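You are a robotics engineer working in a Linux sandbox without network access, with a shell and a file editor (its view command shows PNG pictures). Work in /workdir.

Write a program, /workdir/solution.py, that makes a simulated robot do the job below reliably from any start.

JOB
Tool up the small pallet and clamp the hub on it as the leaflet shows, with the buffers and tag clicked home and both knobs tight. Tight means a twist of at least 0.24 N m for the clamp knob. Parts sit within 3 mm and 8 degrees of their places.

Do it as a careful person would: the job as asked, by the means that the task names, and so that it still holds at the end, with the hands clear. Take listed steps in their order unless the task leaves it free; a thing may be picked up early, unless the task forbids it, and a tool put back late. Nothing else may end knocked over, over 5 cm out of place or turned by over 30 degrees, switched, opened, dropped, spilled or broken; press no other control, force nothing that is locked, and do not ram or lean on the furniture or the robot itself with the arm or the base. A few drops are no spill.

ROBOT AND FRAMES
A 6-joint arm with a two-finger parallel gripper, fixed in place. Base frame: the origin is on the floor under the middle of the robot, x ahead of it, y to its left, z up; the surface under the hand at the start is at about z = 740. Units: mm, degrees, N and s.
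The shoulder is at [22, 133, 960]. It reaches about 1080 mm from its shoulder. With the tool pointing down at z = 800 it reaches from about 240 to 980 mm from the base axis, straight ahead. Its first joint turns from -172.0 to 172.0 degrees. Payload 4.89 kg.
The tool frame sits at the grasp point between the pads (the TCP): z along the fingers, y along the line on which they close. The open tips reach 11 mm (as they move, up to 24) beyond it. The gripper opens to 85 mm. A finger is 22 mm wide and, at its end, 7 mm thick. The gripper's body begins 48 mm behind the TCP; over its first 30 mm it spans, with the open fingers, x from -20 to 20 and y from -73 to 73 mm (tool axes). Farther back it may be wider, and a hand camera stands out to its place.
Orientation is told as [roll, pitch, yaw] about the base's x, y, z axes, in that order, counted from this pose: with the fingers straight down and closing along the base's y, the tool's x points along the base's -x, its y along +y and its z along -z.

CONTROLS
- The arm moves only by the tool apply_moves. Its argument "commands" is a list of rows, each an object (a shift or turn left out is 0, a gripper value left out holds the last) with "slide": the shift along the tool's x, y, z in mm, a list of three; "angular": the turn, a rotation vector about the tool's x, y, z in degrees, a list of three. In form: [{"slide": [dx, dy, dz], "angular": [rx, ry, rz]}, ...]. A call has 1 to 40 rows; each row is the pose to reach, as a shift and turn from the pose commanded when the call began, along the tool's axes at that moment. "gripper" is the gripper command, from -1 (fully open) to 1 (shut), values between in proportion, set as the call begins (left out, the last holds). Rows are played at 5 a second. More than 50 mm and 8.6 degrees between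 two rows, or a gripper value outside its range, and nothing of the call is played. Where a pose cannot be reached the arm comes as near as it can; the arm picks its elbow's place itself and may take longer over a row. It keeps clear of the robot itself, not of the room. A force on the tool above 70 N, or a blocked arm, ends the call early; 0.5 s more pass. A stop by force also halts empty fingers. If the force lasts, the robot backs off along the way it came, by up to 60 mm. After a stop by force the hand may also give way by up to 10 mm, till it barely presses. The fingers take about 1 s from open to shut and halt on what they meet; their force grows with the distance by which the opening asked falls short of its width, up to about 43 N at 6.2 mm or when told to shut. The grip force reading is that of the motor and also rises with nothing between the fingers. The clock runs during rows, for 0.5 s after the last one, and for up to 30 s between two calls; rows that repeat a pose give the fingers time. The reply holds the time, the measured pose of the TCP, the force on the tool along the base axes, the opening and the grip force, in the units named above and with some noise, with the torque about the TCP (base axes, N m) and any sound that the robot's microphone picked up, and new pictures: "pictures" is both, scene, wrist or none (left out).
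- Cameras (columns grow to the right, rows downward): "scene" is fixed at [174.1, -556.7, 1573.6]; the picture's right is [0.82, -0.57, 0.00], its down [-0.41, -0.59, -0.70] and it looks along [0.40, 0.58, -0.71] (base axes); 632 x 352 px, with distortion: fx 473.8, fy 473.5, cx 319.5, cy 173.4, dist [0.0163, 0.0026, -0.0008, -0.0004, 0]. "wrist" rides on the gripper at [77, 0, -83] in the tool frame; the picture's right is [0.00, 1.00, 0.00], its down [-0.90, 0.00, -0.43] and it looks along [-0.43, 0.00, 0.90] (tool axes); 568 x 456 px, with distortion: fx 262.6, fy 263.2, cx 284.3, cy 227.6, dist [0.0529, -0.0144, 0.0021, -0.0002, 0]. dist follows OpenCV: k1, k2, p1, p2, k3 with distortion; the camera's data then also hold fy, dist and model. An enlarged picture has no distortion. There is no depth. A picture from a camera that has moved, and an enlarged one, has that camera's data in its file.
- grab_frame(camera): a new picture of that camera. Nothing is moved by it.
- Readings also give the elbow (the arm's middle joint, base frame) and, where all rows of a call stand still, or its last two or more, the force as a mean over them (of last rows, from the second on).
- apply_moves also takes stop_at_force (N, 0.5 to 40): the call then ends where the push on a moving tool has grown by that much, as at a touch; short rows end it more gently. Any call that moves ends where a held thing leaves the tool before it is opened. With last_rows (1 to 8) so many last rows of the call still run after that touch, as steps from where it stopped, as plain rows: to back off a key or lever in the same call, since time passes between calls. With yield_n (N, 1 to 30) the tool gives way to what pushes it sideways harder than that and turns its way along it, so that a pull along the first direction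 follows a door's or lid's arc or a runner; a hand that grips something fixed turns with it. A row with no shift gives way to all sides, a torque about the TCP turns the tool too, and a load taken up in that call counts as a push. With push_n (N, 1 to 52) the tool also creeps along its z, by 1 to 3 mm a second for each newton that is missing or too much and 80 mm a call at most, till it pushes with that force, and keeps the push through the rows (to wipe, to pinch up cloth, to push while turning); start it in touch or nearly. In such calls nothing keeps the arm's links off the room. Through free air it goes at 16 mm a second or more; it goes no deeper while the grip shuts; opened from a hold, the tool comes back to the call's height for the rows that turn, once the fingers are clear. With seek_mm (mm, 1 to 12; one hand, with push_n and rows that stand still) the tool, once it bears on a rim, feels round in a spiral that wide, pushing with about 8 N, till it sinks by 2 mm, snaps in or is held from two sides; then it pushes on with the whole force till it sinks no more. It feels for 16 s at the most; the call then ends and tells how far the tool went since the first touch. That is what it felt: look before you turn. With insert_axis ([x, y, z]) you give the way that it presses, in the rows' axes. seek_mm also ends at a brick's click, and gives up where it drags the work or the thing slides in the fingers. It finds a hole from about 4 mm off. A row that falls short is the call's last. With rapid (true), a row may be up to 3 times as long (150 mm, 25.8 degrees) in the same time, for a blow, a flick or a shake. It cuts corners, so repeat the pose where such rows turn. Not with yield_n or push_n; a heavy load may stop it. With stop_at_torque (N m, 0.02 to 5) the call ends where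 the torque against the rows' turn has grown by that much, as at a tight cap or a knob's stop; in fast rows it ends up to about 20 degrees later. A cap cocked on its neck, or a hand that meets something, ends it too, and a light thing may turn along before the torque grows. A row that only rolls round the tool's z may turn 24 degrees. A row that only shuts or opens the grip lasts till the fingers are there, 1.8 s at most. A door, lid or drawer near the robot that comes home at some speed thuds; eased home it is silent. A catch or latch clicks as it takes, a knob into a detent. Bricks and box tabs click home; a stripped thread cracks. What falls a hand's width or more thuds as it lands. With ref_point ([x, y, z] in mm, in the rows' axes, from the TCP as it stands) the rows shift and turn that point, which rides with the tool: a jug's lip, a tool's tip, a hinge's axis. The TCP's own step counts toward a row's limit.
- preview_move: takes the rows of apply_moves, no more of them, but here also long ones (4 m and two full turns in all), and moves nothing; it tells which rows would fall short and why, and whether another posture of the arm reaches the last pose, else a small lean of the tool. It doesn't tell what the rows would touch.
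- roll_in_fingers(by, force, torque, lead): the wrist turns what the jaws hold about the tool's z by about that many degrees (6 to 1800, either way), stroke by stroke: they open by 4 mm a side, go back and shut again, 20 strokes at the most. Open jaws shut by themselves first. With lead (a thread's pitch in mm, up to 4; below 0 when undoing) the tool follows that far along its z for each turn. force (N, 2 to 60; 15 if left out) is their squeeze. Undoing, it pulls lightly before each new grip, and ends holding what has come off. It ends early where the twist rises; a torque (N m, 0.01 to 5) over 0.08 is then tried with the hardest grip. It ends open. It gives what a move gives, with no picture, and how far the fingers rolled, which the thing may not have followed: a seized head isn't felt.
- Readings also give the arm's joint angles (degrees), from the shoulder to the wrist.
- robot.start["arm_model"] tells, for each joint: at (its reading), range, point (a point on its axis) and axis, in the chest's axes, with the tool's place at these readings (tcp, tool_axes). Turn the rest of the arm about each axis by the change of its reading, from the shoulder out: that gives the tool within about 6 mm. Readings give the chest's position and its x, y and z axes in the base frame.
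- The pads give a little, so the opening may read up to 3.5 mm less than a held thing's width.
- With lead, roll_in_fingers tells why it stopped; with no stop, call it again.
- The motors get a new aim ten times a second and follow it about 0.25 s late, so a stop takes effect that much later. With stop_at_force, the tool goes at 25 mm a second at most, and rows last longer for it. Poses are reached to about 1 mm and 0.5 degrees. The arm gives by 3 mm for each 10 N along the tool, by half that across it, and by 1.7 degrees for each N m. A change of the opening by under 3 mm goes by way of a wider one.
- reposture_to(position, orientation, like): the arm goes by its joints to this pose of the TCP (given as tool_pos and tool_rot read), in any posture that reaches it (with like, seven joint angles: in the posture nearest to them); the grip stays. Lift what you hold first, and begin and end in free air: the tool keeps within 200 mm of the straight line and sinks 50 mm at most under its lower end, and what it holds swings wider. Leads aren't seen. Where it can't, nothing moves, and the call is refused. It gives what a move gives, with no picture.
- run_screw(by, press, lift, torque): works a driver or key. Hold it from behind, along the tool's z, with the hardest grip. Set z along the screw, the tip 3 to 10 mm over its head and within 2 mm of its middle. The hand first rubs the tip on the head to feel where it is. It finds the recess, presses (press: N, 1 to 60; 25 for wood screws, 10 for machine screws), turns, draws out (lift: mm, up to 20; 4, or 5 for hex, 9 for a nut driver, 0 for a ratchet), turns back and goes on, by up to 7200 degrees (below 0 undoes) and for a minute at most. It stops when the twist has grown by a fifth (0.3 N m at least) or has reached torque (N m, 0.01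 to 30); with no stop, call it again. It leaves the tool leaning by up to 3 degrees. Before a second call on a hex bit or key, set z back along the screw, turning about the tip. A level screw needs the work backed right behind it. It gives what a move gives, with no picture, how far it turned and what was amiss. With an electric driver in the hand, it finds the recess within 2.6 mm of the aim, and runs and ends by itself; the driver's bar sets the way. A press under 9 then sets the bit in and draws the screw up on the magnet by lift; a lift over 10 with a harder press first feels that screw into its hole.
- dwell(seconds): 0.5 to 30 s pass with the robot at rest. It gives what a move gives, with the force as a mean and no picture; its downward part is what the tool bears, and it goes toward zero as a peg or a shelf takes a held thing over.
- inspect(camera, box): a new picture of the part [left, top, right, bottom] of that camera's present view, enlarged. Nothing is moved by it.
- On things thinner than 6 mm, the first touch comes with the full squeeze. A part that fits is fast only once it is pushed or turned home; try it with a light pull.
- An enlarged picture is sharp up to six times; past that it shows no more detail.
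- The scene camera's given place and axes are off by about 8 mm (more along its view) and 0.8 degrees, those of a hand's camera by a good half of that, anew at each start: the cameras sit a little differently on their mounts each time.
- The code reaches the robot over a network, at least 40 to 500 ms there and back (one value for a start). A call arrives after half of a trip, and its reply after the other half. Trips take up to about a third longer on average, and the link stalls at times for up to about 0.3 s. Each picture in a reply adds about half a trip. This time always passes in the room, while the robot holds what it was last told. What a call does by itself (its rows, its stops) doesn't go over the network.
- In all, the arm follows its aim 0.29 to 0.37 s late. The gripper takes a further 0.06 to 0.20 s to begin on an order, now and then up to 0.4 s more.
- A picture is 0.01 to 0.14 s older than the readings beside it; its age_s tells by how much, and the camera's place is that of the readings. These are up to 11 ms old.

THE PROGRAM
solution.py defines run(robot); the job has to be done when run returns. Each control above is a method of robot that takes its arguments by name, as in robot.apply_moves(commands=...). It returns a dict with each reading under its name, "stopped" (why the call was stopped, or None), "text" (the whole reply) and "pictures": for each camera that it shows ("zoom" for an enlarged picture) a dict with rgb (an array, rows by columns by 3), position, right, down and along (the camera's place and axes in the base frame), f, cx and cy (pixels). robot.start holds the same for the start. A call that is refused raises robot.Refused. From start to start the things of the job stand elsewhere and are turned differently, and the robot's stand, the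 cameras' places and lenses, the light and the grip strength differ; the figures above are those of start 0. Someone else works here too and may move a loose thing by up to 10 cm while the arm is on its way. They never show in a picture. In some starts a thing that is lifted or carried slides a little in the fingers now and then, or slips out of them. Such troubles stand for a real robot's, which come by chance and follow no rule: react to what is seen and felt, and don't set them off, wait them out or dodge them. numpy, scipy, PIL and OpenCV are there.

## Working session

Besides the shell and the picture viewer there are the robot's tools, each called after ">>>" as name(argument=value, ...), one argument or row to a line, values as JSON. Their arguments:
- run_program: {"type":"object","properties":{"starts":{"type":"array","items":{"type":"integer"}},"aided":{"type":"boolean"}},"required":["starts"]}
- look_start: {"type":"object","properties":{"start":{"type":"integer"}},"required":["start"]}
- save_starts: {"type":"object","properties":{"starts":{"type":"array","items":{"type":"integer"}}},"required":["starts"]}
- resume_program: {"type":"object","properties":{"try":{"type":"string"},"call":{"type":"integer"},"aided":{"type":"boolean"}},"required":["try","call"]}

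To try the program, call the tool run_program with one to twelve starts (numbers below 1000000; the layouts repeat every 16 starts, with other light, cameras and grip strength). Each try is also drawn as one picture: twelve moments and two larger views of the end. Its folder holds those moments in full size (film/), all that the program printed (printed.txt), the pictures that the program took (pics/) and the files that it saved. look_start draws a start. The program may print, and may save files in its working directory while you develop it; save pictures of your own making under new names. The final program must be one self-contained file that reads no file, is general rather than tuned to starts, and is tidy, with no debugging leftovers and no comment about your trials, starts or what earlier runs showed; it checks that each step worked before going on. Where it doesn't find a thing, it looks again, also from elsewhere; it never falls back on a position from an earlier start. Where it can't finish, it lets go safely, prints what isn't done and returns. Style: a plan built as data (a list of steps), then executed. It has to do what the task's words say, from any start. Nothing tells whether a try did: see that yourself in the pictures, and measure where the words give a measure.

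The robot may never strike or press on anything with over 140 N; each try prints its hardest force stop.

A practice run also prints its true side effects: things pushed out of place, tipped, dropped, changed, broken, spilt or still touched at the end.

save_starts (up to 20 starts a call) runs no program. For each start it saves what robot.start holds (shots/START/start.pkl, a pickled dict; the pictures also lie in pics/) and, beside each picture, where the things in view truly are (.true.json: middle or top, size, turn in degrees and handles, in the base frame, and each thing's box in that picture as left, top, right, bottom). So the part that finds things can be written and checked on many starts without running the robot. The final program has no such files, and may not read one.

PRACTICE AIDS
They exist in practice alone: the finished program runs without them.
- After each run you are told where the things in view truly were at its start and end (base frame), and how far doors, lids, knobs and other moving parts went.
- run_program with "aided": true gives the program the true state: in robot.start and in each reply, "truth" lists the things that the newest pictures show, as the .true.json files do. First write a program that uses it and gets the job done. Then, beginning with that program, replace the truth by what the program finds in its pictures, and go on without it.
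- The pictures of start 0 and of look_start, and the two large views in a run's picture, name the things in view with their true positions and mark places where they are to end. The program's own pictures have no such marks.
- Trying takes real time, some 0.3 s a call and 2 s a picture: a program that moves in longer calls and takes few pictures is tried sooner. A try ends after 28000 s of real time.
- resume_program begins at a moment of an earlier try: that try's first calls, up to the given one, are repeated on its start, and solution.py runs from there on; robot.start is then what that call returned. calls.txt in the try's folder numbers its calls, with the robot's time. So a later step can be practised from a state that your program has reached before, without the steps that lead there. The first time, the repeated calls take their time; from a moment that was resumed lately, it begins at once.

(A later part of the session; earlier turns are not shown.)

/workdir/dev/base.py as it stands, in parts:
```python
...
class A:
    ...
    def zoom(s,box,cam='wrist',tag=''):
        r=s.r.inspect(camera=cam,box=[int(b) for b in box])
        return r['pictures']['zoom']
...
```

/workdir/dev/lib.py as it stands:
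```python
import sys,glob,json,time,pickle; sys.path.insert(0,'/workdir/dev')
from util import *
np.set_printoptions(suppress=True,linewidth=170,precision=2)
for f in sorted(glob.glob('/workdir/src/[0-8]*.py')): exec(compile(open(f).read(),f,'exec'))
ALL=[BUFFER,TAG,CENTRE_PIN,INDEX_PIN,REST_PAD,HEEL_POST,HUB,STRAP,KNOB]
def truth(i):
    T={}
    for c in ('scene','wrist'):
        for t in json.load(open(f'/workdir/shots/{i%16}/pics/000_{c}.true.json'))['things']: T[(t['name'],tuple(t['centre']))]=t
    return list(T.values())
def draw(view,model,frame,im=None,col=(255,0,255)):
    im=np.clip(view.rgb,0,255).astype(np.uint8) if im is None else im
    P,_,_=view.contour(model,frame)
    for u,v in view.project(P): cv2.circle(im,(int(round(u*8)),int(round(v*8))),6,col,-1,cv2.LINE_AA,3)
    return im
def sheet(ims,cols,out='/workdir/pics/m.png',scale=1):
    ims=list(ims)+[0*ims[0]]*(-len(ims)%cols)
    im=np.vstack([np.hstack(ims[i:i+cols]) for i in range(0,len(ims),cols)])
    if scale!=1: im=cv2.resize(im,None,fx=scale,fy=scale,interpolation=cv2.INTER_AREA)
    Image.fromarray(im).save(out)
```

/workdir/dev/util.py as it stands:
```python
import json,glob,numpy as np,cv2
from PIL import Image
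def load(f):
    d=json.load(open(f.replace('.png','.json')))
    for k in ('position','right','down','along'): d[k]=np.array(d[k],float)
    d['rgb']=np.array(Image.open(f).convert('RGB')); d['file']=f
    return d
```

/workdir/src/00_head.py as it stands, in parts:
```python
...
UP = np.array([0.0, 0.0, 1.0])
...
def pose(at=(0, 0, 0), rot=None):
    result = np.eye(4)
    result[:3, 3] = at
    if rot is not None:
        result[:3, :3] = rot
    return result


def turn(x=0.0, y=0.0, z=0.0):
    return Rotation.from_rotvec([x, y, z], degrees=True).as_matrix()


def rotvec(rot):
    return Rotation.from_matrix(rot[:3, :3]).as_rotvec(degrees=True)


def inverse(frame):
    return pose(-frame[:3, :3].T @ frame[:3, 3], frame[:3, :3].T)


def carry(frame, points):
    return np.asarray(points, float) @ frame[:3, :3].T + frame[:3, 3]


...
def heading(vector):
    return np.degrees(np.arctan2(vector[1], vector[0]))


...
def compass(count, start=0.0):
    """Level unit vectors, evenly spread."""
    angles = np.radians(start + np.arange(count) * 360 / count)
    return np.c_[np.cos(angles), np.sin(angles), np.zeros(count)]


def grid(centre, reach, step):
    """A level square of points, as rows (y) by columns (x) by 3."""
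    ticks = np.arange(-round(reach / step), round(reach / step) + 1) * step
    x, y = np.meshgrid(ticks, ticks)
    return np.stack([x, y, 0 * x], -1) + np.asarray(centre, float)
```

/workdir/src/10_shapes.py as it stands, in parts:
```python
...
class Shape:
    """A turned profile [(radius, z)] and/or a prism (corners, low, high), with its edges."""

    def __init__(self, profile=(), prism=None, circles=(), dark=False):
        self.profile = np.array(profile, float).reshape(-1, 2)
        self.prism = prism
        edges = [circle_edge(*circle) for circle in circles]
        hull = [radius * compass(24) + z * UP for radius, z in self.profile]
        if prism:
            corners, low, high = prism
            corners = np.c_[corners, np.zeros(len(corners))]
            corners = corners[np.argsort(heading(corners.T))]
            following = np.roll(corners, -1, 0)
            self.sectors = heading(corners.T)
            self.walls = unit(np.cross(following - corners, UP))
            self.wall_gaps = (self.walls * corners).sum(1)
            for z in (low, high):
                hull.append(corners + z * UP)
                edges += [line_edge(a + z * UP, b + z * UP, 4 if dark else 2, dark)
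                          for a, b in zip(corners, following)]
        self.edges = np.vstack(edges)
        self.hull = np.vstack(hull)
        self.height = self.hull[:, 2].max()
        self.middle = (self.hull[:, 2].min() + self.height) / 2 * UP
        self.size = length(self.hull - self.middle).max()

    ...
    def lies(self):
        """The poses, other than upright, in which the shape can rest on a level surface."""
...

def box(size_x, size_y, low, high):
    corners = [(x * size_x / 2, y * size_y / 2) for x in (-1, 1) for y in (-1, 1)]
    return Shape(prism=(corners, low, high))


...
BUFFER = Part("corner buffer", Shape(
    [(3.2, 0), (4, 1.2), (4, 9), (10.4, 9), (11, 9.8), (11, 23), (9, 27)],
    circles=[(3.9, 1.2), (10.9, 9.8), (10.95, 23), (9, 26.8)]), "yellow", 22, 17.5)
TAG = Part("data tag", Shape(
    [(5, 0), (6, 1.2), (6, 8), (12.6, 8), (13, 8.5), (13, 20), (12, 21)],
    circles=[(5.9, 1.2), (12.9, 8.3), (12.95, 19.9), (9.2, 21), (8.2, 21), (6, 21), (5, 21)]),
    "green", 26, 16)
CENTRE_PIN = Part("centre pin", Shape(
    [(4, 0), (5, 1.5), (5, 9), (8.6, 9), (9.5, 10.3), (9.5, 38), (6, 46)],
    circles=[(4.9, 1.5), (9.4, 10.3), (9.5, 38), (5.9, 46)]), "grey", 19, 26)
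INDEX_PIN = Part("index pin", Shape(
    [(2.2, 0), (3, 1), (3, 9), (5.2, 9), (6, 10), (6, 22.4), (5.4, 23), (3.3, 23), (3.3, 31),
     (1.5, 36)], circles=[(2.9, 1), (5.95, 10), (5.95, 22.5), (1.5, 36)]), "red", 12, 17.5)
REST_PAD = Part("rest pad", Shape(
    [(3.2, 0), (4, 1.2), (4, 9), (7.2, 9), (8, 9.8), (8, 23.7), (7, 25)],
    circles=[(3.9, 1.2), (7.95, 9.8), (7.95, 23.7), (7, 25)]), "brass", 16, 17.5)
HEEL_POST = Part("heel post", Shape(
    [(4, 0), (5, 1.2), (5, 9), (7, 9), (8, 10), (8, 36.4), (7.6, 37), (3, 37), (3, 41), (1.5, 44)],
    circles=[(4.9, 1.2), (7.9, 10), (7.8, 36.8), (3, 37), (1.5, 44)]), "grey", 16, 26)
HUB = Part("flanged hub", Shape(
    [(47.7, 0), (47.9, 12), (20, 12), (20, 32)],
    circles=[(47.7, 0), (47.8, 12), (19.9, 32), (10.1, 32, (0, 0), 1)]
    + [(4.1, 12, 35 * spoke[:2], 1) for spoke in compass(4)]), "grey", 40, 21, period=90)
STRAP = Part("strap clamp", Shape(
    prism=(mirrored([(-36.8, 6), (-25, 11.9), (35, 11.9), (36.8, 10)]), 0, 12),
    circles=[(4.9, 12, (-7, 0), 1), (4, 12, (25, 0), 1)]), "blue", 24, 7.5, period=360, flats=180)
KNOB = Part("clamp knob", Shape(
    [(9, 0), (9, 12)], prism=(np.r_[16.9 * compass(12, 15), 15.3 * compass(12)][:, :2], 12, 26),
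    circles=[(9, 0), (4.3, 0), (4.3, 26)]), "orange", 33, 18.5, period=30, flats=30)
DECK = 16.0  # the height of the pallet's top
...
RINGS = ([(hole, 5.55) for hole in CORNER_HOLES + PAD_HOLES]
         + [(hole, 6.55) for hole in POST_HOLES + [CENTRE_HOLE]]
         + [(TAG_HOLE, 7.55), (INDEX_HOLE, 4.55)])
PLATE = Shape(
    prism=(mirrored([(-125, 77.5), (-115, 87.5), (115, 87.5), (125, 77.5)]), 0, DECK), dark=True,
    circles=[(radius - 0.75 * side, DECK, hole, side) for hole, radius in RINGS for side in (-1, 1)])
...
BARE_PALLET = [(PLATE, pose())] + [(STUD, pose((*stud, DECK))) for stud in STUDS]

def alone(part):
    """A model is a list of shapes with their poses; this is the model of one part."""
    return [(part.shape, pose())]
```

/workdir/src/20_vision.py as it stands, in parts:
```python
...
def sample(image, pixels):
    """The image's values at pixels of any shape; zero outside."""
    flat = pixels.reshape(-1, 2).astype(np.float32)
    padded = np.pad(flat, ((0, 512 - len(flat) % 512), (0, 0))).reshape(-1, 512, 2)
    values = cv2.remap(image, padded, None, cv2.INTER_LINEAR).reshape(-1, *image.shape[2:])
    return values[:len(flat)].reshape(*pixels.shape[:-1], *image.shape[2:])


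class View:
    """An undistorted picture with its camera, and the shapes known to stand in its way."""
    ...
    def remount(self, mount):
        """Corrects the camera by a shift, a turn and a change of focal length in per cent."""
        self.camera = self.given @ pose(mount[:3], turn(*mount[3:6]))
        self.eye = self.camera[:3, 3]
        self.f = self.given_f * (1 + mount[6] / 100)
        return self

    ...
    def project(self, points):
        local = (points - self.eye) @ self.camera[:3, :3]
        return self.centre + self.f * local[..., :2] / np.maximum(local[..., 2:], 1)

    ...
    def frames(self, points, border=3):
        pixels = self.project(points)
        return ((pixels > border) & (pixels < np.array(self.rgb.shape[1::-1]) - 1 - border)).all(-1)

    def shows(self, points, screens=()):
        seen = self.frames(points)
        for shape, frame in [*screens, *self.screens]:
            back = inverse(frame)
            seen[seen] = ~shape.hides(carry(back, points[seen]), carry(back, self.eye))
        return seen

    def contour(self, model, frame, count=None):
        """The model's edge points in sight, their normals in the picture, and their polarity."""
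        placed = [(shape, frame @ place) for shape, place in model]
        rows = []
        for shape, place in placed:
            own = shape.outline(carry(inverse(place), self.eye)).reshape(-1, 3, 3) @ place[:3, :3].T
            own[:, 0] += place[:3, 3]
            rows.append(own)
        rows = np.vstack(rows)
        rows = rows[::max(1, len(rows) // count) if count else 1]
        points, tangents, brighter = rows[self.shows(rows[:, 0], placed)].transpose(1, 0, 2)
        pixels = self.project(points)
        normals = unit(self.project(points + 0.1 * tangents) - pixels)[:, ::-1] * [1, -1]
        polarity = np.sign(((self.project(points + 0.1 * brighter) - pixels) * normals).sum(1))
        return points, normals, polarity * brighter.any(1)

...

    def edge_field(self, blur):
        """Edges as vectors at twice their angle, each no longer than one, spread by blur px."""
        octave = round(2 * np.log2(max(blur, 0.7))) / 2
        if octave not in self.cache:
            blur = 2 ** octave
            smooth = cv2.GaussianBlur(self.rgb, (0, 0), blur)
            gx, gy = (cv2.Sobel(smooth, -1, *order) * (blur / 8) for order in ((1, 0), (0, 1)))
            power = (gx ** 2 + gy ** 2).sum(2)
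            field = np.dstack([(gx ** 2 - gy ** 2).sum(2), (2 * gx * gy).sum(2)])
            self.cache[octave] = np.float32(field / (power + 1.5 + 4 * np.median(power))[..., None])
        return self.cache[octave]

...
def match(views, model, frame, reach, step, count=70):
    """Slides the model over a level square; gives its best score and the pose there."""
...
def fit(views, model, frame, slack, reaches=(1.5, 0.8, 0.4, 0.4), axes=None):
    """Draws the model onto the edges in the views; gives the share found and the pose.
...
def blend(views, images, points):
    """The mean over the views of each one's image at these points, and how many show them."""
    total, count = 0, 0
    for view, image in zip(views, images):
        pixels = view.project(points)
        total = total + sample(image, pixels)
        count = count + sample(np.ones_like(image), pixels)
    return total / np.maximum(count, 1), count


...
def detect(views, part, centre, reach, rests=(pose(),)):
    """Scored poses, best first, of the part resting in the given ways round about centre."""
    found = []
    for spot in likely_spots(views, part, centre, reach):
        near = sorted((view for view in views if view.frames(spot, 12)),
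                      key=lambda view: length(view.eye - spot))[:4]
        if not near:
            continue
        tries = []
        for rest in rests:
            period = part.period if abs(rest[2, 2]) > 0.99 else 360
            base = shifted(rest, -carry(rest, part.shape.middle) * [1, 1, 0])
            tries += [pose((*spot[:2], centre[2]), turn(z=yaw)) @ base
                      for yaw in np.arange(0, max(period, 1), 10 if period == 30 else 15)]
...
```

View /workdir/pics/m.png

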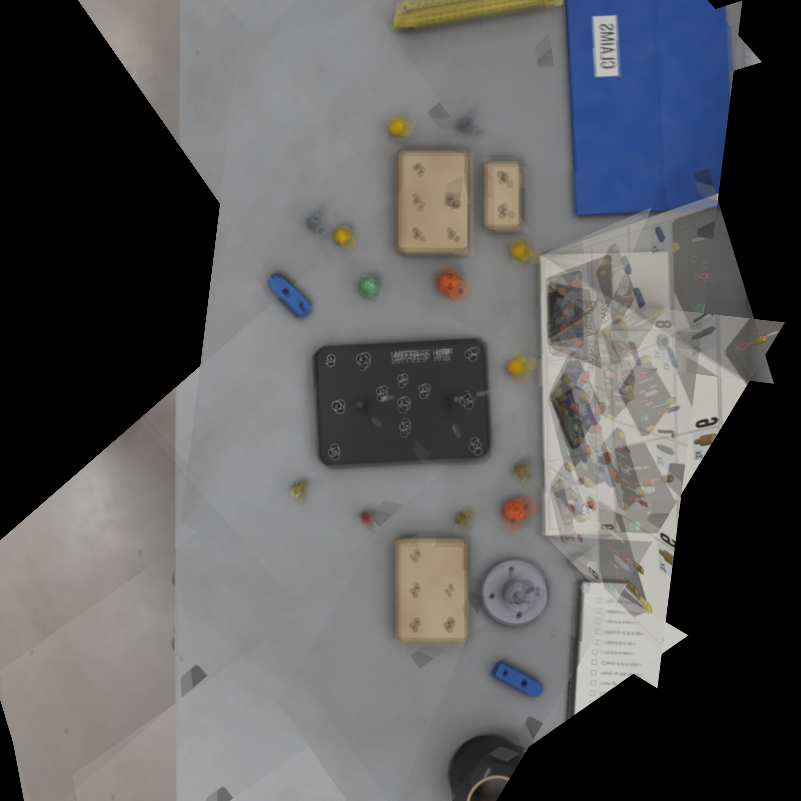

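```bash
cd /workdir; python3 - <<'E'
import re
s=open('src/20_vision.py').read()
s=s.replace('''    def contour(self, model''','''    def open_area(self):
        """A mask of the pixels that no screen covers."""
        key = ("open", len(self.screens))
        if key not in self.cache:
            self.cache[key] = np.ones(self.rgb.shape[:2], np.float32)
            for shape, frame in self.screens:
                corners = np.clip(self.project(carry(frame, shape.hull)), -2e4, 2e4)
                cv2.fillConvexPoly(self.cache[key], cv2.convexHull(np.int32(corners)), 0)
        return self.cache[key]

    def contour(self, model''')
s=s.replace('''        total = total + sample(image, pixels)
        count = count + sample(np.ones_like(image), pixels)
''','''        shown = sample(view.open_area(), pixels)
        total, count = total + shown * sample(image, pixels), count + shown
''')
s=s.replace('''        near = sorted((view for view in views if view.frames(spot, 12)),
''','''        near = sorted((view for view in views if view.frames(spot, 12) and view.shows(spot[None])),
''')
s=s.replace('''    def edge_field(self''','''    def shade(self):
        """Brightness, as a share of the table's."""
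        grey = cv2.GaussianBlur(self.rgb.max(2), (0, 0), 1.0)
        light = grey > 0.55 * np.percentile(grey, 85)
        return grey / np.float32(np.median(grey[light]))

    def edge_field(self''')
s+='''def find_pallet(views, model, centre, reach):
    """The score and pose of the pallet: a dark rectangle, whose holes tell which way it lies."""
    points = grid(centre + DECK * UP, reach, 4.0)
    dark, count = blend(views, [np.float32(view.shade() < 0.56) for view in views], points)
    dark = np.float32((dark - 0.4) * (count > 0.5))
    tries = []
    for yaw in range(0, 180, 3):
        beyond = (np.abs(grid((0, 0, 0), 180, 4.0) @ turn(z=yaw)) - PLATE.hull.max(0))[..., :2].max(2)
        response = cv2.filter2D(dark, -1, np.float32(2.0 * (beyond < 0) - (beyond < 25)))
        tries.append((response.max(), yaw, points.reshape(-1, 3)[response.argmax()] - DECK * UP))
    _, yaw, at = max(tries, key=lambda entry: entry[0])
    near = sorted(views, key=lambda view: -view.frames(at + PLATE.hull / 2).sum())[:3]
    rough = [match(near, model, pose(at, turn(z=yaw + change)), 8, 2.0, 250)
             for change in np.arange(-4.5, 5, 1.5)]
    frame = max(rough, key=lambda entry: entry[0])[1]
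    ways = [fit(near, model, frame @ pose(rot=turn(z=half)), (3, 3, 3, 0, 0, 2), (3, 2, 1, 1))[1]
            for half in (0, 180)]
    scores = [np.mean([match([view], model, way, 4, 1.0, 900)[0] for view in near]) for way in ways]
    return max(scores), ways[np.argmax(scores)]


def find_leaflet(views, centre, bearing):
    """The score and pose of the leaflet, which stands beyond centre and faces about this way."""
    beyond = centre + 300 * compass(1, bearing)[0]
    tries = []
    for yaw in bearing + np.arange(-48, 49, 4):
        for at in grid(beyond, 160, 160).reshape(-1, 3):
            frame = pose(at, turn(z=yaw))
            near = sorted(views, key=lambda view: -view.frames(carry(frame, LEAFLET_FACE)).sum())
            tries.append(match(near[:6], LEAFLET, frame, 80, 10.0, 40))
    finals = []
    for _, frame in sorted(tries, key=lambda entry: -entry[0])[:8]:
        frame = fit(views, LEAFLET, frame, (15, 15, 0, 0, 0, 4), (16, 12, 8, 5, 3))[1]
        finals.append(match(views, LEAFLET, frame, 3, 3.0, 300))
    return max(finals, key=lambda entry: entry[0])


def calibrate(views, pallet):
    """The camera's correction, the pallet's pose and the misfit in px, from views of the rings."""
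    holes = np.array([(*hole, DECK) for hole, _ in RINGS])
    unknowns = np.zeros(13)
    spread = np.array([5, 5, 5, 0.6, 0.6, 0.6, 1, 20, 20, 20, 0.3, 0.3, 5])

    def placed(values):
        return pallet @ pose(values[7:10], turn(*values[10:]))

    def misses(values, sightings):
        gaps = [view.remount(values).project(carry(placed(values), holes[seen])) - pixels
                for view, seen, pixels in sightings]
        return np.r_[np.concatenate(gaps).ravel() / 0.3, values / spread]

    for reach in (16, 4):
        sightings = []
        for view in views:
            view.remount(unknowns)
            start = match([view], BARE_PALLET, placed(unknowns), reach, 2.0, 400)[1]
            share, frame = fit([view], BARE_PALLET, start, (5, 5, 10, 2, 2, 3), (4, 3, 2, 1, 1, 1))
            seen = view.shows(carry(frame, holes))
            if share > 0.5:
                sightings.append((view, seen, view.project(carry(frame, holes[seen]))))
        if len(sightings) < len(views) - 1:
            return unknowns[:7], pallet, np.inf
        solution = least_squares(misses, unknowns, args=(sightings,), x_scale=spread)
        unknowns = solution.x
    return unknowns[:7], placed(unknowns), 0.3 * np.std(solution.fun[:-13])


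'''
open('src/20_vision.py','w').write(s)
s=open('src/10_shapes.py').read()
s=s.replace("def __init__(self, profile=(), prism=None, circles=(), dark=False):","def __init__(self, profile=(), prism=None, circles=(), bright=0):")
s=s.replace("4 if dark else 2, dark)","4 if bright else 2, bright)").replace("dark=True","bright=1")
s=s.replace('''def box(size_x, size_y, low, high):''','''def box(size_x, size_y, low, high, bright=0):''').replace("return Shape(prism=(corners, low, high))","return Shape(prism=(corners, low, high), bright=bright)")
s=s.replace('''

def alone(part)''','''
LEAFLET = [(box(297, 420, -1, 0, bright=-1), pose(rot=turn(y=-63)) @ pose((148.5, 0, 0)))]
LEAFLET_FACE = carry(LEAFLET[0][1], grid((0, 0, 0), 1, 0.04).reshape(-1, 3) * [148.5, 210, 0])


def alone(part)''')
open('src/10_shapes.py','w').write(s)
E
cat > dev/t_cal.py <<'E'
exec(open('/workdir/dev/lib.py').read())
pics=[load(f) for f in sorted(glob.glob('runs/005_start0/pics/*zoom.png'))]
V=[View(p,np.zeros(7),(.9,1,1.1)) for p in pics]
t0=time.time();m,P,e=calibrate(V[:11],pose((665,45,740),turn(z=-89))); print(m,P[:3,3],rotvec(P),e,time.time()-t0)
for sub in ([0,3,4,8,10],[1,2,7,9,4]):
    m2,P,e=calibrate([V[i] for i in sub],pose((665,45,740),turn(z=-89))); print(m2,P[:3,3],rotvec(P),e)
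for v in V: v.remount(m)
ims=[]
for k,(part,c) in enumerate(zip([CENTRE_PIN,REST_PAD,INDEX_PIN,HUB,STRAP,TAG,BUFFER,HEEL_POST,KNOB],[[462,347],[542,338],[620,480],[781,346],[477,156],[464,-74],[507,-180],[705,-133],[777,-149]])):
    vs=V[11+2*k:13+2*k]; F=detect(vs,part,np.array([*c,740.]),60)
    sh,fr=fit(vs,alone(part),F[0][1],(2,2,2,0,0,3*bool(part.period)))
    print(part.name,[round(f[0],2) for f in F],round(sh,2),fr[:3,3]-[*c,740],heading(fr[:3,0]).round(1))
    ims.append(draw(vs[1],alone(part),fr))
for d in ('runs/008_start3','runs/008_start5','runs/008_start6'):
    s=int(d.split('start')[1]); V=[View(load(f),np.zeros(7),(1,1,1)) for f in sorted(glob.glob(d+'/pics/*zoom.png'))]
    t0=time.time(); sc,P=find_pallet(V,BARE_PALLET,np.array([600,200,740.]),600); print(sc,P[:3,3],rotvec(P),truth(s)[0]['centre'],truth(s)[0]['yaw'],time.time()-t0)
    sc,L=find_leaflet(V,np.r_[P[:2,3],740],heading(P[:3,3])); print(sc,L[:3,3],rotvec(L),time.time()-t0)
    sh,L2=fit(V,LEAFLET,L,(10,10,5,0,10,3),(10,8,5,3)); print(sh,(inverse(L)@L2)[:3,3],rotvec(inverse(L)@L2))
    v=max(V,key=lambda v:len(v.contour(LEAFLET,L)[0])); ims.append(draw(v,LEAFLET,L))
sheet(ims,4,scale=.8)
E
python3 dev/t_cal.py
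```

```text
[-2.64 -3.51  2.31 -0.16  0.06  0.31  0.01] [659.31  49.28 740.39] [ -0.03   0.   -90.25] 0.17830429410706125 0.9663684368133545
[-3.25 -3.33  1.96 -0.13  0.24 -0.1   0.11] [659.39  49.22 740.42] [ -0.11  -0.05 -89.82] 0.1176958673147143
[-2.85 -3.5   2.32 -0.16  0.1   0.29 -0.  ] [659.31  49.34 740.49] [ -0.    -0.01 -90.23] 0.17105525315430306
centre pin [np.float64(0.58), np.float64(0.14)] 0.78 [-0.78 -0.31  0.03] 0.0
rest pad [np.float64(0.72)] 0.83 [-0.8  -0.18  0.17] -0.0
index pin [np.float64(0.64)] 0.78 [-1.26 -1.12  0.6 ] 0.0
flanged hub [np.float64(0.87), np.float64(0.07)] 0.81 [-0.99 -1.15 -0.09] 3.4
strap clamp [np.float64(0.88)] 0.84 [-0.28 -0.66 -0.12] -38.3
data tag [np.float64(0.89)] 0.93 [-0.91 -0.62  0.58] 0.0
corner buffer [np.float64(0.76)] 0.76 [-1.2  -0.11  0.39] 0.0
heel post [np.float64(0.58), np.float64(0.18), np.float64(0.09), np.float64(0.08)] 0.81 [-0.22 -0.88  0.38] 0.0
clamp knob [np.float64(0.78)] 0.85 [-0.9  -0.09  0.3 ] 17.2
0.7336610361880327 [580.99 492.61 739.34] [ -0.    -0.   -44.86] [578.0, 498.0, 773.0] -45.0 0.770172119140625
0.7750664540815905 [722.17 616.51 740.  ] [ 0.    0.   37.09] 2.7862389087677
0.7232074910472364 [-0.27 -0.02  2.69] [0.09 0.12 0.2 ]
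0.702952182581568 [701.09 298.7  745.48] [ -0.    -0.   -89.78] [710.0, 300.0, 773.0] -90.0 0.7539267539978027
0.645896170108943 [861.26 305.44 740.  ] [-0.   -0.   -0.06] 2.9360523223876953
0.8071736571378096 [-3.28 -0.51  9.2 ] [-0.    2.67 -0.08]
0.7233079232068155 [656.21 212.49 733.39] [ 0.    0.   -2.96] [656.0, 210.0, 773.0] -3.0 0.765937089920044
0.7728801245244696 [869.49 202.61 740.  ] [-0.    0.   -1.02] 3.0123133659362793
0.8133789905969815 [ 0.72 -0.12 -3.3 ] [-0.04  2.05 -0.13]
```

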